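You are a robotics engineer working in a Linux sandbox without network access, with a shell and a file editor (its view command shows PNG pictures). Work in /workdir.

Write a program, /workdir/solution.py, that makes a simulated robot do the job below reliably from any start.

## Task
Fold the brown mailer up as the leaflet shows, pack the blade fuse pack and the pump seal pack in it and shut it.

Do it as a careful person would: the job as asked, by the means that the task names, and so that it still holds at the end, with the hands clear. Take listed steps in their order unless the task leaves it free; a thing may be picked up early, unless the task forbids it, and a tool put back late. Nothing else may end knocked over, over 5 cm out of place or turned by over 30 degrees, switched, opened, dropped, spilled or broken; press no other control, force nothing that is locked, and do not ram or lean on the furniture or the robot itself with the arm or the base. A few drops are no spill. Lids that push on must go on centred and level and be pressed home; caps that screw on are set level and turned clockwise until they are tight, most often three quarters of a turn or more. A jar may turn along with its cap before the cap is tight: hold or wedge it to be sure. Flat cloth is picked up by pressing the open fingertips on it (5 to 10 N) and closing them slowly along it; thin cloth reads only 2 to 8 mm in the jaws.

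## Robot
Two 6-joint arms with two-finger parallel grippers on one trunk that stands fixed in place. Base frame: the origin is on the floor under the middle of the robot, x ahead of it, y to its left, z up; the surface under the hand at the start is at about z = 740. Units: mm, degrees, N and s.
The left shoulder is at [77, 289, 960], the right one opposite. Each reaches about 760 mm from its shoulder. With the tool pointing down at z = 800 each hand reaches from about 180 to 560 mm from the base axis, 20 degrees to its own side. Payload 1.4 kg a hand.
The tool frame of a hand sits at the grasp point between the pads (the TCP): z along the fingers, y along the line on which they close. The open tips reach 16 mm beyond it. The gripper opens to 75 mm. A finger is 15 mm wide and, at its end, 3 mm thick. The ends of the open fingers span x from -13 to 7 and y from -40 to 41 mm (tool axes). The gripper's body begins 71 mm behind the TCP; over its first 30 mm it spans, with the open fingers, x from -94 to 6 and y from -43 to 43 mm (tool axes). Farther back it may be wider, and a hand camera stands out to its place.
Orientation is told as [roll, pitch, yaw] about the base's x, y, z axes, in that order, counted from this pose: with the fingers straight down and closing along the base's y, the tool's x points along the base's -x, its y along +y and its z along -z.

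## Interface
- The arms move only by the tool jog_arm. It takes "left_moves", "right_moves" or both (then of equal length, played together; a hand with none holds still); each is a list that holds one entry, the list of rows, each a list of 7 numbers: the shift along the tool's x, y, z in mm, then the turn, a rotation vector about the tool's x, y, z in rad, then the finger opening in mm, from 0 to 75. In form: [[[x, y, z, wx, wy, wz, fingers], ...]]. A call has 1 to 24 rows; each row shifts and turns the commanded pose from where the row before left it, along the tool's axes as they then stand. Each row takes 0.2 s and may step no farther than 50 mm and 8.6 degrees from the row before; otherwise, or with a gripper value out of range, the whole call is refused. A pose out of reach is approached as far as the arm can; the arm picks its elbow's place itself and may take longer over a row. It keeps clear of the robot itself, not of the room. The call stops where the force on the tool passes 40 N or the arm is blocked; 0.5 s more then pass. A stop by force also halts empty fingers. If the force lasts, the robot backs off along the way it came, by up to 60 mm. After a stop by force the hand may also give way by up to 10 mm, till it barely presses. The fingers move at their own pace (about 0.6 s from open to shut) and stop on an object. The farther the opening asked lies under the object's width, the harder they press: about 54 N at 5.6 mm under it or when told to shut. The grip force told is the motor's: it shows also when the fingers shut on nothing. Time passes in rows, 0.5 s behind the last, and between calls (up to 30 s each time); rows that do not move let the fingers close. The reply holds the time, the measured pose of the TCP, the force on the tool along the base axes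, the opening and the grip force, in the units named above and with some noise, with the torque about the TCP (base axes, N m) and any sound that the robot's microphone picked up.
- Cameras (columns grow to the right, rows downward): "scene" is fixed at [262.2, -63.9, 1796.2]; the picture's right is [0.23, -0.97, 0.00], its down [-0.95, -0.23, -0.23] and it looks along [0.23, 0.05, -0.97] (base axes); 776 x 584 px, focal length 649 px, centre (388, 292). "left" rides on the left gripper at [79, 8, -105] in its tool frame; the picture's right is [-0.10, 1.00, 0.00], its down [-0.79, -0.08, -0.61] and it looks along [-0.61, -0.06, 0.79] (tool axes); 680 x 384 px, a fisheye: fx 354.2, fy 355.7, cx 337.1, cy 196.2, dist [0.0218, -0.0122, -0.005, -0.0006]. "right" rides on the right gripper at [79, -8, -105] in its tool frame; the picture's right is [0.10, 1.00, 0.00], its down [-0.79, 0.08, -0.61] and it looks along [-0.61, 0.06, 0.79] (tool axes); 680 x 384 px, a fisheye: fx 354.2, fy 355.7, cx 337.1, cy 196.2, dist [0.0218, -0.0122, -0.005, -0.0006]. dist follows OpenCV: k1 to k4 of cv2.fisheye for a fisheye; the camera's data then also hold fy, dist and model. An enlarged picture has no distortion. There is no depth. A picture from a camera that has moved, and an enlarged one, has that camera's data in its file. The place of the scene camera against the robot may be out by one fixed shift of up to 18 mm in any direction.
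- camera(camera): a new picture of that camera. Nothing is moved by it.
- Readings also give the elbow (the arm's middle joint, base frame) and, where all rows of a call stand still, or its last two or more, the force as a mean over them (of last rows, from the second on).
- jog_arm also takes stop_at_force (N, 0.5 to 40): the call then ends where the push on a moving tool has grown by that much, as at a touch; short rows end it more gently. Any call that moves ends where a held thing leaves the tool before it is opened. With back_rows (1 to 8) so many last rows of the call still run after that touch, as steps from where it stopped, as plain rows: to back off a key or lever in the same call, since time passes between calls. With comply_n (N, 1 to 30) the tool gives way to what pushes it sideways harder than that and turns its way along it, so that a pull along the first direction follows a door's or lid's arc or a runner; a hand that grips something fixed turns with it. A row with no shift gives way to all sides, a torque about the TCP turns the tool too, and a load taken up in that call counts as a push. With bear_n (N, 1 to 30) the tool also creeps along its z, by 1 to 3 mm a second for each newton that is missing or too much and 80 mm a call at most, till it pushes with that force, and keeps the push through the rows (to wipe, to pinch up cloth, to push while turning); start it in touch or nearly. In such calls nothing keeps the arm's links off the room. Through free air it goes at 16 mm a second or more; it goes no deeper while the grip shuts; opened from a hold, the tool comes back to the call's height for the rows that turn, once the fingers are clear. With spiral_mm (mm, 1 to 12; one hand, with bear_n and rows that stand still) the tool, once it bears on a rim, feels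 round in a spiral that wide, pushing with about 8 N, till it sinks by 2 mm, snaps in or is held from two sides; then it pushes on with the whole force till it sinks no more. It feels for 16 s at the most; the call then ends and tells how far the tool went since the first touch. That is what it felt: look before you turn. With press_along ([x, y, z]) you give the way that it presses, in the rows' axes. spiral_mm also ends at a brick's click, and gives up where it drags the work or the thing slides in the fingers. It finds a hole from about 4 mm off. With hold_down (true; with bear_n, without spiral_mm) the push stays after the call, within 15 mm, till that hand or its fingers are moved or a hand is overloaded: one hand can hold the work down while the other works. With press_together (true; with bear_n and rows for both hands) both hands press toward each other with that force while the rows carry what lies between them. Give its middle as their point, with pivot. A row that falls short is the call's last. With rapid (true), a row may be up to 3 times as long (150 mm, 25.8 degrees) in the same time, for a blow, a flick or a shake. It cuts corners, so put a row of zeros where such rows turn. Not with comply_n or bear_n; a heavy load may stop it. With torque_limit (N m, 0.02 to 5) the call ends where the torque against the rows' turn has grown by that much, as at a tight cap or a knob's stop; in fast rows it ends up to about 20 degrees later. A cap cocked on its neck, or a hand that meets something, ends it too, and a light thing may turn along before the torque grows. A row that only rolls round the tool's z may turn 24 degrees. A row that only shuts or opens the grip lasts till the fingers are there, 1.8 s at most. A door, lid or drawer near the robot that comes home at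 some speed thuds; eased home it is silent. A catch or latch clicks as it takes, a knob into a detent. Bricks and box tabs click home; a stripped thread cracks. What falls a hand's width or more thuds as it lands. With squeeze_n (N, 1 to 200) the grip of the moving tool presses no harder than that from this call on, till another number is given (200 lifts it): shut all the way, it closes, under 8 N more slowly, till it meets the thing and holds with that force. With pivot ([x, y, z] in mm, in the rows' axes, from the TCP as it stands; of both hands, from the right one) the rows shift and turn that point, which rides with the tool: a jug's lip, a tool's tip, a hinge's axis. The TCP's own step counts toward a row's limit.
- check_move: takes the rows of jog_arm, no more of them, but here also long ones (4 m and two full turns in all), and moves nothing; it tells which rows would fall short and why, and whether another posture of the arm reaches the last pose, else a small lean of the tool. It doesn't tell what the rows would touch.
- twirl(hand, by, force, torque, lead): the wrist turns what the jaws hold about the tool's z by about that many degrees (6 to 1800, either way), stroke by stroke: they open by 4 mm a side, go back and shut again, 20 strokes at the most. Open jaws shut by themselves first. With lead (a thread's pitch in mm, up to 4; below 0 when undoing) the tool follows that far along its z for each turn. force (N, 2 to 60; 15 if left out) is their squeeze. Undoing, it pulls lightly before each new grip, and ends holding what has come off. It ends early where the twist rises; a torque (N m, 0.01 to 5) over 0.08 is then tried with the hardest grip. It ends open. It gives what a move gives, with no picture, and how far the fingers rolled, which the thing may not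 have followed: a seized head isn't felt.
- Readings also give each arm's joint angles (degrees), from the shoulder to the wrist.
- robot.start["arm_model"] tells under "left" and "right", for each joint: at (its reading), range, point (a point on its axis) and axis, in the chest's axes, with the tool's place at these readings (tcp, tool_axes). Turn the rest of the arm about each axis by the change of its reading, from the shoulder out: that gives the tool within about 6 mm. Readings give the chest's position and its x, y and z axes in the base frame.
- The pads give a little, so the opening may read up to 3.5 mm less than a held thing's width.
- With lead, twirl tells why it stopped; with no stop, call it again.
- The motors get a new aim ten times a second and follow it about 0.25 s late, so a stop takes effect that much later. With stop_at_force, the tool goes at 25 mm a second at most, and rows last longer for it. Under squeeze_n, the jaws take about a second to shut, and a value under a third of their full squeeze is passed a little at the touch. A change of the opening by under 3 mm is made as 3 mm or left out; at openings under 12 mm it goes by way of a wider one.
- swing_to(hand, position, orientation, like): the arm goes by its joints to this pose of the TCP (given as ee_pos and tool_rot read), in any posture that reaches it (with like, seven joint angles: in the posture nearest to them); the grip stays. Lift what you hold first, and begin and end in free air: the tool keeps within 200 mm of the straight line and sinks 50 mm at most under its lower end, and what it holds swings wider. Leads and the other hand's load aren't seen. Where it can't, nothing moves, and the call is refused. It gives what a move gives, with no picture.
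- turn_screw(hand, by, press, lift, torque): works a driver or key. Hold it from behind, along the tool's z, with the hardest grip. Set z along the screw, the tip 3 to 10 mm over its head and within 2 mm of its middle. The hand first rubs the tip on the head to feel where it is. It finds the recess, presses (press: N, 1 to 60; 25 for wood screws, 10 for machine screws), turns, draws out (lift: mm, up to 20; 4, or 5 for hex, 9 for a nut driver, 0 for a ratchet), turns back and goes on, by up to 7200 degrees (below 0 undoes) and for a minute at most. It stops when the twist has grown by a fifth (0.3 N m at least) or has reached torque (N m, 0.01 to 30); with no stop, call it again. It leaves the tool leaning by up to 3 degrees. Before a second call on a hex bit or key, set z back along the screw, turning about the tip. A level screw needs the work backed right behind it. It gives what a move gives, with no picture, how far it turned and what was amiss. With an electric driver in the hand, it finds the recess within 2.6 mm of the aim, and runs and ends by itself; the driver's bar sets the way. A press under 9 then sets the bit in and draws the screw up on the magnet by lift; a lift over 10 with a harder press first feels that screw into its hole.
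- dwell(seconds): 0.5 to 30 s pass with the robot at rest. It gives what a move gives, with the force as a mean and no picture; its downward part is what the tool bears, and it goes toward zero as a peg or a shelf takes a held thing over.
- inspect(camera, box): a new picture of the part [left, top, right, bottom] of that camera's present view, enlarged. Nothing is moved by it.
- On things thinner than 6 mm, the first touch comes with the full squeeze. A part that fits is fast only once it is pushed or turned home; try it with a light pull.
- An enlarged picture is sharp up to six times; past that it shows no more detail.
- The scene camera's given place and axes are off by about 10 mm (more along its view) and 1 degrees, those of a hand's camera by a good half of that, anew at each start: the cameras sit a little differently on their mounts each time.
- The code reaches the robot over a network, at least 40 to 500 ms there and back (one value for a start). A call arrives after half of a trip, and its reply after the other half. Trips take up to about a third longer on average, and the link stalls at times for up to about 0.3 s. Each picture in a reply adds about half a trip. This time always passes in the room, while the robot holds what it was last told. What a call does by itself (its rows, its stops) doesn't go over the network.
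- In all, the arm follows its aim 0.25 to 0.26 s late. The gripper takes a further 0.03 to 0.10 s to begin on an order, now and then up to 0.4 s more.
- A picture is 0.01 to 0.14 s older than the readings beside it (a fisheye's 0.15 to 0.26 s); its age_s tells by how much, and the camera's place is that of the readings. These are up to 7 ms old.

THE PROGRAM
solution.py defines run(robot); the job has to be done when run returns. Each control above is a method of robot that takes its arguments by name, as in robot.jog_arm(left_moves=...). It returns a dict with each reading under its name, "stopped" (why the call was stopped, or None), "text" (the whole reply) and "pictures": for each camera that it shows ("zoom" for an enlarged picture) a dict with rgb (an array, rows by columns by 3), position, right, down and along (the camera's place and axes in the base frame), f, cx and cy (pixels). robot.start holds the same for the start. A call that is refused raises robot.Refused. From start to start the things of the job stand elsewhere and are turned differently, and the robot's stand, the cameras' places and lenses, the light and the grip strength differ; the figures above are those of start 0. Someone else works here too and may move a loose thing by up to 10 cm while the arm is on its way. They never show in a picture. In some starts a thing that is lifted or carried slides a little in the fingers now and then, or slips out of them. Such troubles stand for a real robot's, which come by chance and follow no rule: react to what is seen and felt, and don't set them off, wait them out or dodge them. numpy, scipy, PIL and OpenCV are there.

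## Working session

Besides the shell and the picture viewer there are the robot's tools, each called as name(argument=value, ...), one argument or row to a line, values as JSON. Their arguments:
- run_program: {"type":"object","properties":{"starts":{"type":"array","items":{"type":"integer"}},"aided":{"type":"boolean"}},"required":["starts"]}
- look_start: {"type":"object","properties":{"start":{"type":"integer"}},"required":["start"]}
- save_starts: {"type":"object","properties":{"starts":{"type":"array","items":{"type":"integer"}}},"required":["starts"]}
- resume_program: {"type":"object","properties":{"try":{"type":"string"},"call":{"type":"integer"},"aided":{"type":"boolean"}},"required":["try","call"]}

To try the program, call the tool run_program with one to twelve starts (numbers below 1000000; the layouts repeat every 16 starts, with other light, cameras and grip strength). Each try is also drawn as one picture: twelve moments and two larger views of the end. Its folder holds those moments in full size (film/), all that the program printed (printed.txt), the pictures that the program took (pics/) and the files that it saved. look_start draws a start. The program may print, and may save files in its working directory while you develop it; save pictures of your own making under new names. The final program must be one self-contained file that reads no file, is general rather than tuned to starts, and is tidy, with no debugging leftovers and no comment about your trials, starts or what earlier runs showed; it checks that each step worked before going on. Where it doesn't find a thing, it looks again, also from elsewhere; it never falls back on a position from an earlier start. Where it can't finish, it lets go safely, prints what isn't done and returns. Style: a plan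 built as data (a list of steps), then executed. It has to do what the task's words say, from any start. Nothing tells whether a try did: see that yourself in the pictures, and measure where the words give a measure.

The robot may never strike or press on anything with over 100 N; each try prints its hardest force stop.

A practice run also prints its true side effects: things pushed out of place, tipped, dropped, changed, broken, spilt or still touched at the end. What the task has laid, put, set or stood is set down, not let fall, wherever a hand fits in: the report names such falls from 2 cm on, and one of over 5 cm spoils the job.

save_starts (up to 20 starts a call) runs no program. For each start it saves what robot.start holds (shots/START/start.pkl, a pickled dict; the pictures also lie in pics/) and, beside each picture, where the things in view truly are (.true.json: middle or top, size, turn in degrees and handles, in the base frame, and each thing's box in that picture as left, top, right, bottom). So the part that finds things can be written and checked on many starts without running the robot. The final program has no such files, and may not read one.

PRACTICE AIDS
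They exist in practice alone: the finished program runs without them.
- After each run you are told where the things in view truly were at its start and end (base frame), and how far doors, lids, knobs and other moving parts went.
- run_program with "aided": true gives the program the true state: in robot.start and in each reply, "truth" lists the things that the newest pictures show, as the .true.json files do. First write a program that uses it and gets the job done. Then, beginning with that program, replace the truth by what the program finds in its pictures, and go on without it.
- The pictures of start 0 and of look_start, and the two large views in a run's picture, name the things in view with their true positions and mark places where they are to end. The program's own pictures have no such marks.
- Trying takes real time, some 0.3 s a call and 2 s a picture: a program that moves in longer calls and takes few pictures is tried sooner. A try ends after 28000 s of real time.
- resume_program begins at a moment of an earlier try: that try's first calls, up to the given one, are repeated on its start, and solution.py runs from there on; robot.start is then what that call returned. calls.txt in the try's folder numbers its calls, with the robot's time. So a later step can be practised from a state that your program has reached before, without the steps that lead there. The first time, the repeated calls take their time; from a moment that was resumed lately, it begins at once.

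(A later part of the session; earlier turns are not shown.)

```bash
            if self.carry(name, pack, way.aims):
                way = self.way(name).to((u, 4, 55), pace=STEADY).to((u, 6, 22))
                self.run(way.to().to(), carrying=True)
                self.run(way.to((u, 6, 6), pace=SLOW), carrying=True)
                self.rig.grip(name, way.hand.width + 8)
            way = self.way(name)
            self.run(way.to((way.tip()[0], -4, 105), pace=STEADY).to(by=(60, -20, 25), pace=FAST))
        self.see()

    # ---- front and back walls

    def lift_walls(self):
        """Lift the blank by its front edge to break the back wall's crease, then stand the front wall up."""
        self.hold('left', 'back wall')
        way, out, hinge = self.way('right'), -BACK, vec(45, 56.5, CARD / 2)
        way.to((110, -100, 120), (90, 15, 10), 60, 1, NONE, FAST)
        pivot, radius = self.catch(way, vec(45, 56.5, 0), vec(45, -119.5, 0), ((90, 0, 8),) * 2, 60, 1)
        self.run(way.arc(pivot, out, radius, (3, 6, 10, 15, 20, 25, 30, 35, 40), 0.7, 3.5, SLOW))
        caught = abs(np.linalg.norm((way.tip() - pivot)[1:]) - radius) < 7
        self.run(way.arc(pivot, out, radius, (30, 20, 12), 0.5, 2, STEADY).to(by=14 * out, push=NONE))
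        if not caught:
            self.run(way.to(by=(0, 0, 70)))
            return
        self.run(way.to((45, -128, 5)))
        self.run(way.to((45, -119, 5), push=2.5 * BACK, pace=SLOW))
        for angle, radius in ((6, 175), (21.5, 173), (42, 169), (63, 166), (85, 164), (100, 163)):
            way.arc(hinge, out, radius, [angle], 1.2, 2.5 * max(cos(angle), 0), 80)
        self.run(way)
        self.run(way.arc(hinge, out, 150, [100], 1.2, 1, SLOW))
        self.rig.wait(8)
        self.run(way.arc(hinge, out, 150, (90, 80, 72), 0.5, 0, STEADY))
        self.run(way.to(gap=0, push=NONE).to().to().to())

        def pinch_at(floor, wall):
            tip = hinge + 113 * vec(0, -cos(floor), sin(floor)) + 37 * vec(0, -cos(wall), sin(wall))
            return way.to(tip, (90, 0, 90 - wall), finger=0, pace=STEADY)

        self.run(pinch_at(55, 85))
        holder = self.way('left')
        holder.to(holder.tip(), push=-UP * 2).to(by=UP * 8, push=NONE, pace=SLOW).to((200, 60, 110), (90, 35, 0), pace=FAST)
        self.run(holder)
        self.holder = self.held = None
        for floor in (40, 25, 10, 0):
            pinch_at(floor, 90)
        self.run(way.to(push=-2 * UP))
        pinch_at(0, 105)
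        self.run(pinch_at(0, 115))
        self.rig.wait(3)
        self.run(pinch_at(0, 80))
        self.run(way.to(gap=40, push=NONE).to().to().to(by=UP * 70).to((150, -70, 135), pace=FAST))
        self.see({'back': 48, 'front': 62})

    def push_back_wall(self, name, top, seconds):
        """Push the back wall forward by the lid's wing."""
        way, start = self.way(name), self.angle('back')
        hinge = vec(106, 63.5, CARD / 2)

        def swing(angle, force):
            way.arc(hinge + UP * 3 * (angle > 110), BACK, 135, [angle], force, 0, STEADY,
                    lambda angle: (max(0, 0.9 * (90 - angle)), 60, 0))

        behind = hinge + 135 * vec(0, cos(start - 16), sin(start - 16))
        way.to((210, 0, 150), (30, 55, 0), 0, 0, NONE, FAST).to(behind + (100, 0, 20), (max(0, 0.9 * (90 - start)), 60, 0))
        self.run(way.to(behind, pace=STEADY))
        for angle in np.linspace(start - 5, top, int((top - start) / 11) + 3):
            swing(angle, 1.4 * np.clip((angle - start + 10) / 60, 0, 1))
        self.run(way) if seconds else self.follow(way, 0.8)
        if seconds:
            self.rig.wait(seconds)
        for angle in np.arange(top - 20, 65, -20):
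            swing(angle, max(0, (angle - 90) / 60))
        self.run(way.to(by=(100, 10, 20), pace=FAST))

    def fold_back_wall(self):
        self.hold('left', 'side flap')
        self.push_back_wall('right', 150, SET_TIME)
        self.see({'back': 83})

    def fold_front_wall(self):
        self.hold('left', 'side flap')
        way, start, hinge = self.way('right'), self.angle('front'), vec(-30, -56.5, CARD / 2)

        def at(angle):
            return (hinge + 48 * vec(0, -cos(angle), sin(angle)) - CARD / 2 * vec(0, sin(angle), cos(angle))
                    - 15 * max(0, cos(angle + 5)) * BACK)

        way.to((190, -60, 150), (90, 30, 5), 38, 1, NONE, FAST).to(at(start - 12) + (0, -6, 70), (90, 20, 5))
        self.run(way.to(by=UP * -70, pace=STEADY))
        for angle in np.linspace(start, 148, 9):
            way.to(at(angle), push=4 * np.clip((angle - start + 10) / 60, 0, 1) * vec(0, sin(angle), cos(angle)), pace=GENTLE)
        self.run(way)
        self.rig.wait(SET_TIME)
        for angle in (130, 110, 90, 75):
            way.to(at(angle), push=4 * max(0, (angle - 85) / 65) * vec(0, sin(angle), cos(angle)))
        self.run(way.to(by=(0, -6, 60), pace=STEADY).to((150, -60, 140), pace=FAST))
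        self.see({'front': 83})

    def fold_ear(self, name, wall):
        self.hold(OTHER[name], 'side flap')
        way, side, tilt = self.way(name), -1 if wall == 'front' else 1, 84
        inward = vec(0, -side * sin(tilt), cos(tilt))
        hinge = vec(95, 56.5 * side, CARD / 2) + 13 * vec(0, side * cos(tilt), sin(tilt))

        def lean(angle):
            return [np.interp(angle + 10, (0, 75, 150), values) for values in zip(*EAR_LEANS[wall])]

        start = hinge + 36 * RIGHT - 19 * inward
        if wall == 'back':
            way.to((220, 20, 120), (-10, 35, 0), 0, 0, NONE, FAST).to(start + (85, -5, 65), lean(-10)).to(start + (32, 0, 18))
        else:
            way.to(start + (10, 15, 85), lean(-10), 0, 0, NONE, FAST).to(start + (5, -4, 55))
        self.run(way.to(start, pace=STEADY))
        for angle in np.linspace(0, 153, 10):
            way.arc(hinge, RIGHT, 36, [angle - 10], 1.2 * min(1, angle / 25), 0.2, GENTLE, lean, inward)
        self.follow(way.to())
        self.rig.wait(SET_TIME)
        for angle in (130, 110, 90, 70):
            way.arc(hinge, RIGHT, 36, [angle - 10], max(0, (angle - 90) / 60), 0, GENTLE, lean, inward)
        self.run(way.to(by=(25, 0, 15), pace=FAST).to(by=(45, 0, 55)))
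        self.see({f'{name} {wall} ear': 88})

    def straighten(self, wall):
        """Nudge a wall that has sagged outward back to upright."""
        name = OTHER[self.holder] if self.holder else 'right'
        self.hold(OTHER[name], 'side flap')
        if wall == 'back':
            self.push_back_wall(name, 94, 0)
        else:
            way, hinge, out = self.way(name), vec(60, -60, CARD / 2), -BACK
            start = hinge + 50 * vec(0, -cos(self.angle(wall) - 18), sin(self.angle(wall) - 18))
            self.run(way.to((180, -60, 150), (90, 25, 5), 0, 0, NONE, FAST).to(start + UP * 60).to(start, pace=STEADY))
            self.follow(way.arc(hinge, out, 50, [75], 0.4, 0, STEADY).arc(hinge, out, 50, (86, 93), 1.3, 0, STEADY))
            self.run(way.arc(hinge, out, 50, [70], 0, 0, STEADY).to(by=UP * 60, pace=FAST))
        self.see({wall: 83})

    # ---- side walls

    def lift_side(self, name):
        """Lift a side flap off the table, so far that it stays a little raised."""
        self.hold(OTHER[name], 'floor')
        way = self.way(name).to((235, -6, 90), (0, 8, 0), 50, -1, NONE, FAST)
        hinge, radius = self.catch(way, vec(98.3, -6, 0), vec(229.7, -6, 0), ((0, 8, 0), (0, 15, 0)), 50, -1)
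        self.run(way.arc(hinge, RIGHT, radius, [3], 0.1, 3.5, 15, lambda angle: (0, 42, 0)))
        for angle, under in ((12, 0), (24, 3), (36, 8), (48, 13), (58, 16)):
            way.arc(hinge, RIGHT, radius - under, [angle], 0.85 * min(1, angle / 22), 3.5 * (1 - angle / 60), 30)
        self.run(way)
        way.arc(hinge, RIGHT, radius - 14, (45, 33, 22), 0.2, 0, STEADY).to(by=(36, 0, -5), push=NONE)
        self.run(way.to(by=(5, 0, 70), pace=FAST))
        self.see({f'{name} outer': 24})

    def is_locked(self, name):
        return name in self.clicked

    def roll_side(self, name):
        """Raise a side wall, roll its inner half over the ears and press its tabs into the floor."""
        self.hold(OTHER[name], 'floor')
        way, v, forward = self.way(name), -19, 20
        base = vec(98.3, v, CARD / 2)
        way.to((255, v, 95), (0, 48, forward), 0, 0, NONE, FAST).to((250, v, 25)).to((235, v, 14), pace=STEADY)
        self.run(way.to((208, v, 14)))
        way.arc(base, RIGHT, 110, [20], 0.2).arc(base, RIGHT, 110, (35, 50), 0.5)
        self.run(way.to(gap=75, finger=1).to().to())
        self.follow(way.arc(base, RIGHT, 110, (62, 76, 88), 0.8))

        def roll(rows, held):
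            for angle, out, radius in rows:
                push = vec(min(-2.2 * cos(angle), -0.5), 0, -2.2 * sin(angle)) if held else -2 * UP
                tip = vec(95 - 5 * np.clip((angle - 70) / 30, 0, 1) - radius * sin(angle), v, 64 + radius * cos(angle))
                gap = (100 - tip[0]) * cos(out) + (66 - tip[2]) * sin(max(0, -out)) + max(0, (130 - angle) / 4)
                way.to(tip, (0, out, forward), min(75, gap) if angle > 100 else 75, 1, push, GENTLE)
            return way

        if not self.follow(roll(((15, 41, 46), (33, 34, 46), (52, 26, 47), (72, 18, 49), (90, 12, 49), (105, 8, 49),
                                 (120, 4, 48), (135, 2, 47)), True)):
            raise Failed(f'the {name} inner wall is blocked')
        self.run(way.to(way.tip(), push=-2 * UP))
        holder = self.way(self.holder)
        holder.to(holder.tip(), push=-UP * 2).to(by=(3, 0, 8), push=NONE, pace=SLOW).to(by=(35, -8, 65), pace=FAST)
        self.run(holder.to((200, -10, 130)))
        self.holder = self.held = None
        self.run(roll(((145, -10, 46), (153, -18, 45), (160, -22, 44)), False))
        self.rig.heard = ''
        self.run(way.to(finger=-1).to(gap=24, pace=SLOW).to().to().to().to().to(), squeeze_n=30)
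        way.to(gap=32).to((95, v, 22), (0, 0, forward), 20, 0, NONE, STEADY)
        self.run(way.to(gap=0).to().to().to().to(), squeeze_n=20)
        self.run(way.to(gap=24).to().to().to(by=UP * 80), squeeze_n=200)
        self.see({f'{name} outer': 90, f'{name} top': 90, f'{name} inner': 90})
        way = self.way(name).to((94.5, -5, 85), (80, 12, 8), 50, 0, NONE, FAST)
        self.run(way.to(by=UP * -19, pace=SLOW))
        self.run(way.to(way.tip() - UP * 2, push=-26 * UP))
        self.release(way)
        self.see({f'{name} outer': 90})
        if abs(self.angle(f'{name} outer') - 90) < 5:
            self.clicked.add(name)

    # ---- wings, tuck flap and lid

    def crease_wing(self, name):
        """Pinch a wing and swing it in, which breaks its crease."""
        self.hold(OTHER[name], 'front wall')
        way, v = self.way(name), on_lid(0, self.lid_lean(), 42)[1] - CARD / 2

        def swing(angle):
            return vec(86.8 + 38 * cos(angle), v - 38 * sin(angle), 131), (90 - angle, 45 * cos(angle), 45 * sin(angle))

        start = self.angle(f'{name} wing')
        way.to((215, 30, 200), swing(start)[1], 44, 0, NONE, FAST).to(swing(start)[0], by=(45, 0, 45))
        self.run(way.to(*swing(start), pace=STEADY).to().to())
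        self.rig.grip(name, 0, 40)
        for angle in np.linspace(start, 104, 8)[1:]:
            way.to(*swing(angle))
        self.run(way)
        self.rig.wait(3)
        self.run(way.to(*swing(70)))
        self.rig.grip(name, 36)
        self.run(way.to(by=(18, -40, 45)).to((185, -10, 175), (75, 50, 10), pace=FAST))
        self.see({f'{name} wing': 58})

    def fold_wing(self, name):
        """Fold a wing close to the lid between the fingers, so that it springs back to square."""
        self.hold(OTHER[name], 'front wall')
        way, v, start = self.way(name), on_lid(0, self.lid_lean(), 50)[1] - CARD / 2, self.angle(f'{name} wing')

        def at(angle):
            return vec(86.8 + 38 * cos(angle) + 1.4 * sin(angle), v - 38 * sin(angle) + 1.4 * cos(angle), 122)

        way.to((175, v - 30, 140), (90, 62, 0), 75, 1, NONE, FAST)
        self.run(way.to(at(start - 3) + (28, 0, 3), pace=STEADY))
        for angle, force, gap in ((start, 0.5, 75), (72, 1.8, 75), (85, 2.6, 68), (100, 2.8, 56), (115, 2.8, 46),
                                  (130, 2.6, 36), (142, 2.2, 28)):
            if angle >= start:
                way.to(at(angle), gap=gap, push=force * vec(-sin(angle), -cos(angle) * (1 if angle < 110 else 0.5), 0),
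                       pace=GENTLE)
        self.follow(way)
        way.to(finger=-1).to((way.tip(-1)[0] - 3, v + 1.4, 122), gap=38 * sin(157) + CARD, push=-0.7 * RIGHT, pace=SLOW)
        self.run(way.to().to(), squeeze_n=15)
        self.rig.wait(SET_TIME)
        way.to(finger=1).to(at(125), gap=42, push=-RIGHT, pace=GENTLE).to(at(100), gap=56, push=NONE).to(at(80), gap=62)
        self.run(way.to(by=(60, 0, 20), pace=FAST), squeeze_n=200)
        self.see({f'{name} wing': 90})

    def crease_tuck(self):
        """Pinch the tuck flap and turn it forward, which breaks its crease."""
        self.hold('left', 'front wall')
        way, lid, start = self.way('right'), self.lid_lean(), self.angle('tuck')
        grip = on_tuck(52, lid, start, 42, 0)
        way.to((150, 10, 280), (90, 35, 0, 8), 50, 0, NONE, FAST).to(grip + (20, -8, 45), (90, 30, 0, lid + start))
        self.run(way.to(grip, pace=STEADY).to().to())
        self.rig.grip('right', 0)
        for t in np.linspace(0, 1, 8)[1:]:
            lean, tuck = lid + t * (2 - lid), start + t * (76 - start)
            way.to(on_tuck(52, lean, tuck, 42, 0), (90, 30 - 9.5 * t, 0, lean + tuck), pace=GENTLE)
        self.run(way)
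        self.rig.wait(SET_TIME / 2)
        self.run(way.to(on_tuck(52, lid, 52, 42, 0), (90, 24, 0, lid + 52)))
        self.rig.grip('right', 36)
        self.run(way.to(by=(18, -38, 26), pace=STEADY).to((170, -45, 230), (90, 35, 0, 25), pace=FAST))
        self.see({'tuck': 45})

    def fold_tuck(self):
        """Push the tuck flap down close to the lid with the flat of a finger, so that it springs back to square."""
        self.hold('left', 'front wall')
        way, lid, start, over = self.way('right'), self.lid_lean(), self.angle('tuck'), 72

        def at(lean, tuck):
            return on_tuck(52, lean, tuck, TUCK) - 13 * along_flap(max(lean + tuck, over))

        way.to((150, -60, 260), (90, 30, 0, 55), 36, -1, NONE, FAST).to(at(lid, start) + (15, -35, 22), (90, 22, 0, over))
        self.run(way.to(at(lid, start) + UP * 6, pace=STEADY))
        rows = ((13, 59, 150), (14, 71, 170), (14, 85, 170), (12, 100, 130), (6, 113, 30), (0, 126, -70), (-6, 138, -140),
                (-11, 150, -190))
        way.to(at(lid + 2, start + 5), push=tuck_push(lid + 2, start + 5, TUCK, 70, 50), pace=GENTLE)
        for lean, tuck, moment in rows:
            if tuck > start + 8:
                way.to(at(lean, tuck), push=tuck_push(lean, tuck, TUCK if lean + tuck < over else 42, 162, moment))
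        self.follow(way.to())
        self.rig.wait(SET_TIME)
        way.to(at(-5, 125), push=(0, 1, -1.5)).to(at(2, 100), push=-0.5 * UP).to(at(4, 85) + UP * 8, gap=44, push=NONE)
        self.run(way.to(by=(15, -50, 10), pace=STEADY).to((170, -45, 220), (90, 35, 0, 25), pace=FAST))
        self.see({'tuck': 90})

    def tilt_lid(self):
        """Bear down on the lid's corner and swing it most of the way, so that it stays leaning forward."""
        self.let_go()
        self.see()
        way, lid, tuck = self.way('right'), self.lid_lean(), self.angle('tuck') + 4
        corner = on_tuck(8, lid, tuck, 12)
        way.to((170, 0, 220), (90, 32, 0), 24, 1, NONE, FAST).to(corner + (20, -5, 45))
        self.run(way.to(corner + UP * 5, (90, 32, 0, -12), pace=STEADY).to(corner, push=-2 * UP, pace=SLOW))
        for lean, push in ((lid + 4, (0, -0.6, -5)), (lid + 10, (0, -0.4, -5)), (22, (0, -0.3, -4)), (32, (0, 0, -3))):
            if lean > lid:
                way.to(on_tuck(8, lean, tuck, 12), push=push, pace=GENTLE)
        for lean in (42, 51, 59, 67):
            way.to(on_lid(8, lean, 17), finger=-1, push=vec(0, 0.3, -1.9 / sin(lean)))
        self.follow(way)
        self.rig.wait(SET_TIME / 2)
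        way.to(on_lid(8, 50, 17), push=NONE).to(on_lid(8, 30, 17) + (0, 6, 8)).to(by=(15, 0, 35), pace=FAST)
        self.run(way.to((170, -10, 200)))
        self.see({'lid': 34, 'tuck': 90})

    def shut_lid(self):
        """Squeeze the tuck flap in between the fingers, lead it behind the front wall, and press the lid home."""
        way, lid, tuck = self.way('right'), self.lid_lean(), self.angle('tuck')

        def fork(lean, tuck, wider=0.0, higher=0.0, bear=1.0):
            front, back = on_tuck(8, lean, tuck, 38), on_lid(8, lean, 34)
            over = np.degrees(np.arctan2(back[2] - front[2], back[1] - front[1]))
            return way.to((front + back) / 2 + UP * higher, (90, 32 - lean / 8, 0, over), np.linalg.norm(back - front) + wider,
                          0, -UP * bear * 170 / (LID * sin(lean) + 10), GENTLE)

        way.to((170, -10, 200), (90, 32, 0), 70, 0, NONE, FAST)
        fork(lid, tuck, 16, 40, 0).aims[-1].pace = FAST
        self.run(fork(lid, tuck, 16, 0, 0))
        for lean, angle, bear in ((lid + 2, tuck + 5, 0.3), (lid + 5, 108, 0.5), (lid + 9, 122, 0.7), (52, 130, 0.9)):
            fork(lean, angle, bear=bear)
        self.follow(way, 1.0)
        if self.measure(['scene', 'left'], {'lid': 52, 'tuck': 122}) and self.angle('tuck') > 108:
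            way = self.way('right')
            for lean in (57, 62, 67):
                fork(lean, 128)
            self.follow(way, 1.0)
            way.to(finger=-1).to(lean=(90, 25, 0, 15), gap=48, push=(0, -0.5, -3)).to(lean=(90, 25, 0, -3), gap=60)
            self.run(way.to(gap=75))
            for lean in (75, 82, 88, 91):
                way.to(on_lid(8, lean, 32), push=-4.5 * UP)
            self.follow(way, 1.0)
            self.run(way.to(way.tip() - UP, push=-10 * UP))
            self.rig.wait(SET_TIME / 2)
            self.release(way, 70)
        else:
            fork(42, 100, bear=0.3)
            fork(36, 90, 16, 0, 0)
            self.run(fork(36, 90, 16, 45, 0).to((170, -10, 200), pace=FAST))
        self.see({'lid': 90, 'tuck': 90})

    def finish(self):
        """Let go of whatever the hands hold and take them clear."""
        self.let_go()
        self.park(*SIDE)


# ---------------------------------------------------------------- the plan

def folded(**least):
    """A check that creases, given with underscores in their names, are folded at least this far."""
    return lambda job, *_: all(job.angle(name.replace('_', ' ')) >= angle for name, angle in least.items())


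PLAN = [    # what is to be done, the action, its arguments, the check, and how often it may be tried
    ('find the blank', Job.calibrate, (), Job.is_calibrated, 4),
    *[(f'clear the {pack} away', Job.put_aside, (pack,), Job.is_aside, 4) for pack in PACKS],
    ('slide the blank to the middle', Job.go_home, (), Job.is_home, 7),
    ('calibrate the arms there', Job.calibrate, (), Job.is_calibrated, 3),
    ('square the blank', Job.go_home, (), Job.is_home, 4),
    ('lift the front and back walls', Job.lift_walls, (), folded(front=35, back=25), 4),
    ('fold the back wall up', Job.fold_back_wall, (), folded(back=76), 3),
    ('fold the front wall up', Job.fold_front_wall, (), folded(front=76), 3),
]
for _name in ('right', 'left'):
    PLAN += [(f'fold the {_name} {wall} ear in', Job.fold_ear, (_name, wall), folded(**{f'{_name}_{wall}_ear': 76}), 3)
             for wall in ('back', 'front')]
    PLAN += [(f'straighten the {wall} wall', Job.straighten, (wall,), folded(**{wall: 79}), 2) for wall in ('back', 'front')]
for _name in ('right', 'left'):
    PLAN += [(f'lift the {_name} side', Job.lift_side, (_name,), folded(**{f'{_name}_outer': 12}), 4),
             (f'roll the {_name} side wall in', Job.roll_side, (_name,), Job.is_locked, 1)]
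PLAN += [(f'pack the {pack}', Job.pack, (pack, u), lambda job, pack, _: job.is_packed(pack), 6)
         for pack, u in zip(PACKS, (-32, 32))]
for _name in ('left', 'right'):
    PLAN += [(f'crease the {_name} wing', Job.crease_wing, (_name,), folded(**{f'{_name}_wing': 42}), 3),
             (f'fold the {_name} wing', Job.fold_wing, (_name,), folded(**{f'{_name}_wing': 80}), 3)]
PLAN += [
    ('crease the tuck flap', Job.crease_tuck, (), folded(tuck=36), 3),
    ('fold the tuck flap', Job.fold_tuck, (), folded(tuck=78), 3),
    ('tilt the lid', Job.tilt_lid, (), folded(lid=24), 3),
    ('shut the lid', Job.shut_lid, (), folded(lid=85), 4),
]


def perform(job, step):
    """Do a step, again if need be, till its check is met."""
    what, action, arguments, done, tries = step
    for _ in range(tries):
        if done(job, *arguments):
            return
        action(job, *arguments)
    if not done(job, *arguments):
        raise Failed(f'could not {what}')


def run(robot):
    job = Job(robot)
    for index, step in enumerate(PLAN):
        try:
            perform(job, step)
        except (Failed, robot.Refused) as trouble:
            job.finish()
            print(f'Stopped: {trouble}. Not done:', '; '.join(later[0] for later in PLAN[index:]))
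            return
    job.finish()
    print('The mailer is folded, packed and shut.')
E
python3 - <<'E'
s=open('/workdir/dev/dbg.py').read()
s=s[:s.index('def begin(robot, cls):')]
s+='''
class Enough(Exception): pass
def save(J, k):
    S = J.rig.robot; d = {a: v for a, v in J.__dict__.items() if a != 'rig'}; d['shape'] = (J.shape.origin, J.shape.yaw, J.shape.angles)
    pickle.dump(dict(job=d, n=S.n, T=S.T, ang=S.ang, k=k, scene0={**S.start['pictures']['scene'], 'rgb': S.start['pictures']['scene']['rgb'].shape},
                     hands={n: {**h.__dict__, 'aim': h.aim.__dict__} for n, h in J.rig.hands.items()}), open(f'ck_{k:02d}.pkl', 'wb'))
def restore(robot):
    d = pickle.loads(base64.b64decode(STATE)); J = Job.__new__(Job); J.__dict__.update(d['job']); J.shape = Shape(*J.shape)
    J.rig = Rig.__new__(Rig); J.rig.heard = ''; S = J.rig.robot = Spy(robot, d['n']); J.rig.hands = {}
    S.T = {**d['T'], **S.T}; S.ang = {**d['ang'], **S.ang}; S.start = {'pictures': {'scene': {**d['scene0'], 'rgb': np.zeros(d['scene0']['rgb'], 'u1')}}}
    for n, v in d['hands'].items():
        h = J.rig.hands[n] = Hand.__new__(Hand); h.__dict__.update(v); h.aim = Aim(**v['aim'])
    return J, d['k']
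_VIEWS = []; _SEEN = set(); _FIT = [0, 0]; _LAST = {}
_view = Bench.view
def view(J, camera, enlarged=False):
    v = _view(J, camera, enlarged); _VIEWS.append((camera, v)); _SEEN.update(J.rig.robot.seen); del _VIEWS[:-5]; return v
Bench.view = view
_refine = refine
def refine(*a):
    r = _refine(*a); _FIT[:] = r[1:]; return r
def pack_view(c, v): return dict(cam=c, png=cv2.imencode('.png', v.picture['rgb'])[1], meta={k: x for k, x in v.picture.items() if k != 'rgb'}, place=v.place, axes=v.axes, balls=v.balls)
_measure = Bench.measure
def measure(J, cameras, expected):
    if globals().get('FAKE'):
        J.shape = Shape(J.shape.origin, J.shape.yaw, {**J.shape.angles, **expected}); return True
    S = J.rig.robot; del _VIEWS[:]; _SEEN.clear(); b = J.shape; ok = _measure(J, cameras, expected); s = J.shape; m = S.T.get('brown mailer')
    pickle.dump(dict(views=[pack_view(*v) for v in _VIEWS], before=(b.origin, b.yaw, b.angles), after=(s.origin, s.yaw, s.angles), expected=expected, ok=ok, ang=dict(S.ang), seen=set(_SEEN), T=dict(S.T)), open(f'see_{S.n:04d}.pkl', 'wb'))
    out = ''
    for n in NAMES[1:]:
        t = S.ang.get(n) if n in _SEEN else None; a = s.angles[n]
        if n in expected or abs(a - _LAST.get(n, 0)) > 4 or t is not None and abs(t - a) > 5: out += f' {short(n)}={a:.0f}' + (f'({t:.0f})' if t is not None and abs(t - a) > 2 else ''); _LAST[n] = a
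    line = f"{'' if ok else 'BAD '}{s.origin[0]:.0f},{s.origin[1]:.0f},{s.yaw:.0f}" + (f" d{s.origin[0] - m['centre'][0]:.0f},{s.origin[1] - m['centre'][1]:.0f},{s.yaw - m['yaw']:.0f}" + (f" tilt{m['tilt']}" if m['tilt'] else '') if m else '') + f' q{_FIT[0]:.2f}/{_FIT[1]}' + out
    log(f'   #{S.n} {line}', not ok); _ROW.append(out.strip()); return ok
Bench.measure = measure
_ROW = []
def log(line, loud=False):
    open('log.txt', 'a').write(line + '\\n')
    if loud or LOUD: print(line)
_calibrate = calibrate
def calibrate(hands, views, *a):
    r = _calibrate(hands, views, *a); log(f'   cal {[len(v) for v in views.values()]} {r[2]:.2f}'); return r
_run = Bench.run
def traced(J, paths, **o):
    r = _checked(J, paths, **o); f = sys._getframe(1)
    while f.f_code.co_name in ('run', 'follow', 'carry'): f = f.f_back
    job = f.f_locals.get('self'); S = J.robot; out = ''
    if isinstance(job, Bench):
        for n in paths:
            w = job.way(n); out += f' {n[0]}{w.tip().round()} e{(w.tip() - w.local(w.hand.aim)).round()} p{w.flip * (w.M.T @ w.hand.aim.push)} g{w.hand.width:.0f}'.replace('. ', ' ').replace('.]', ']').replace('  ', ' ').replace('[ ', '[')
    ch = ' '.join(f'{short(n)}={a:.0f}' for n, a in S.ang.items() if abs(a - _TR.get(n, 0)) > 1.5); _TR.update({n: a for n, a in S.ang.items() if abs(a - _TR.get(n, 0)) > 1.5}); m = S.T.get('brown mailer')
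    open('log.txt', 'a').write(f"      .{S.n} {f.f_code.co_name}{'' if r else ' STOP'}{out} | {ch} | {'%.0f %.0f %.0f' % (*m['centre'][:2], m['yaw']) if m else ''}{' tilt%s' % m['tilt'] if m and m['tilt'] else ''}\\n"); return r
_TR = {}
Rig.move = traced
def run(robot):
    J, first = restore(robot) if STATE else (Job(Spy(robot)), 0); S = J.rig.robot; summary = []
    for k, step in enumerate(PLAN):
        if k < first: continue
        if k >= LAST: break
        save(J, k); log(f'{k} {step[0]} call {S.n} t={S.time:.0f}'); count = [0]; del _ROW[:]
        def act(*a): count[0] += 1; return step[1](*a)
        try: perform(J, (step[0], act, *step[2:]))
        except (Failed, robot.Refused) as e:
            log(f'FAILED {k} {step[0]} call {S.n}: {e} | {_ROW[-4:]}', True); break
        finally:
            if count[0]: summary.append(f'{k}' + '+' * (count[0] - 1))
    else: k += 1; J.finish()
    save(J, k) if k >= LAST else None
    print('steps', *summary, 'DONE' if k == len(PLAN) else '', f't={S.time:.0f}')
'''
s=s.replace("print(f'  >>#{s.n}', l[:170])","log(f'  >>#{s.n} ' + l[:170], not re.search('held thing|click', l))")
s=s.replace("print(f'  !! {sys._getframe(3).f_code.co_name}:{sys._getframe(3).f_lineno} {k} {v:.0f} {txt}')","log(f'  !! {sys._getframe(4).f_code.co_name}:{sys._getframe(4).f_lineno} {k} {v:.0f} {txt}', globals().get('FAKE'))")
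open('/workdir/dev/dbg.py','w').write(s)
E
cat > dev/mk.sh <<'E'
#!/bin/bash
# mk.sh LAST LOUD [checkpoint.pkl]   (development build)
cd /workdir; cat dev/p[0-9]*_*.py dev/dbg.py > solution.py; echo "LAST=$1; LOUD=$2" >> solution.py
if [ -n "$3" ]; then echo "STATE='$(base64 -w0 $3)'" >> solution.py; python3 -c "import pickle;print('call',pickle.load(open('$3','rb'))['n'])"; else echo "STATE=None" >> solution.py; fi
python3 -m py_compile solution.py
E
python3 - <<'E'
s=open('/workdir/dev/fake.py').read()
a=s.index('S.Bench.survey_')
s=s[:a]+'''n=int(sys.argv[1]) if sys.argv[1:] else 12; F=Fake(n); T={t['name']:t for t in json.load(open(f'/workdir/shots/{n}/pics/000_scene.true.json'))['things']}
EDGE={0:225,1:200,2:265,3:295,4:165,5:275,6:170,7:335,8:250,9:265,10:175,11:145,12:230,13:180,14:145,15:225}
P={k:(S.vec(*T[k]['centre'][:2],740),T[k]['yaw']) for k in S.PACKS}; packed=set()
def survey(J):
    J.park(*S.SIDE)
    if J.surveyed is None: m=T['brown mailer']; J.shape=S.Shape(S.vec(*m['centre'][:2],740),m['yaw'],J.shape.angles)
    return True
S.Bench.survey=survey; S.table_front=lambda v:EDGE[n]; S.Bench.view=lambda *a:None; S.find_pack=lambda v,k,*a:P[k]
_grip=S.Rig.grip
def grip(s,name,o,sq=200):
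    _grip(s,name,o,sq); k='blade fuse pack' if name=='left' else 'pump seal pack'; f=sys._getframe(1).f_code.co_name
    if f=='put_aside': P[k]=(s.hands[name].aim.tip*S.vec(1,1,0)+S.UP*740,0)
    if f=='pack': packed.add(k)
    if sq==12: s.hands[name].width=50
    return s.hands[name].width
S.Rig.grip=grip; S.Job.is_packed=lambda J,k:k in packed
if os.path.exists('log.txt'): os.remove('log.txt')
S.run(F)
'''
open('/workdir/dev/fake.py','w').write(s)
E
dev/mk.sh 99 0; python3 dev/fake.py 14
```

```text
  !! lift_walls:1213 right ik -3 cmd wp5 q=[ 36.8  58.5  31.1  82.6  95.5 -53.5]
  !! lift_walls:1214 right ik 1  wp0 q=[ 37.2  55.9  39.   78.7  94.8 -53. ]
  !! push_back_wall:1249 right ik -7  wp1 q=[ -5.5  83.3  13.8  92.3  30.4 -48.6]
  !! roll_side:1358 hands 11  wp0 R finger L finger
  !! roll_side:1358 hands 10  wp0 R finger L finger
  !! roll_side:1358 hands 11  wp0 R finger L finger
  !! roll_side:1358 hands 10  wp0 R finger L finger
  !! crease_tuck:1433 right ik -2  wp1 q=[ 23.9  39.9  43.   90.   60.  -62.3]
steps 0 1 3+ 4 6 7 8 9 10 13 14 17 18 19 20 21 22 23 24 25 26 27 28 29 30 DONE t=921
```

```bash
cd /workdir && ls dev && wc -l dev/p*.py dev/dbg.py
```

```text
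arm.py
build.sh
clr.py
core.py
dbg.py
exp.py
fake.py
flatfit.py
kin.py
mk.sh
model.py
mont.py
old1
p1_geom.py
p2_arm.py
p3_mailer.py
p4_vision.py
p4b_see.py
p5_base.py
p6_steps.py
t_lib.py
t_old.py
t_search.py
xs.py
   60 dev/p1_geom.py
  272 dev/p2_arm.py
   77 dev/p3_mailer.py
  104 dev/p4_vision.py
  234 dev/p4b_see.py
  273 dev/p5_base.py
  565 dev/p6_steps.py
  146 dev/dbg.py
 1731 total
```

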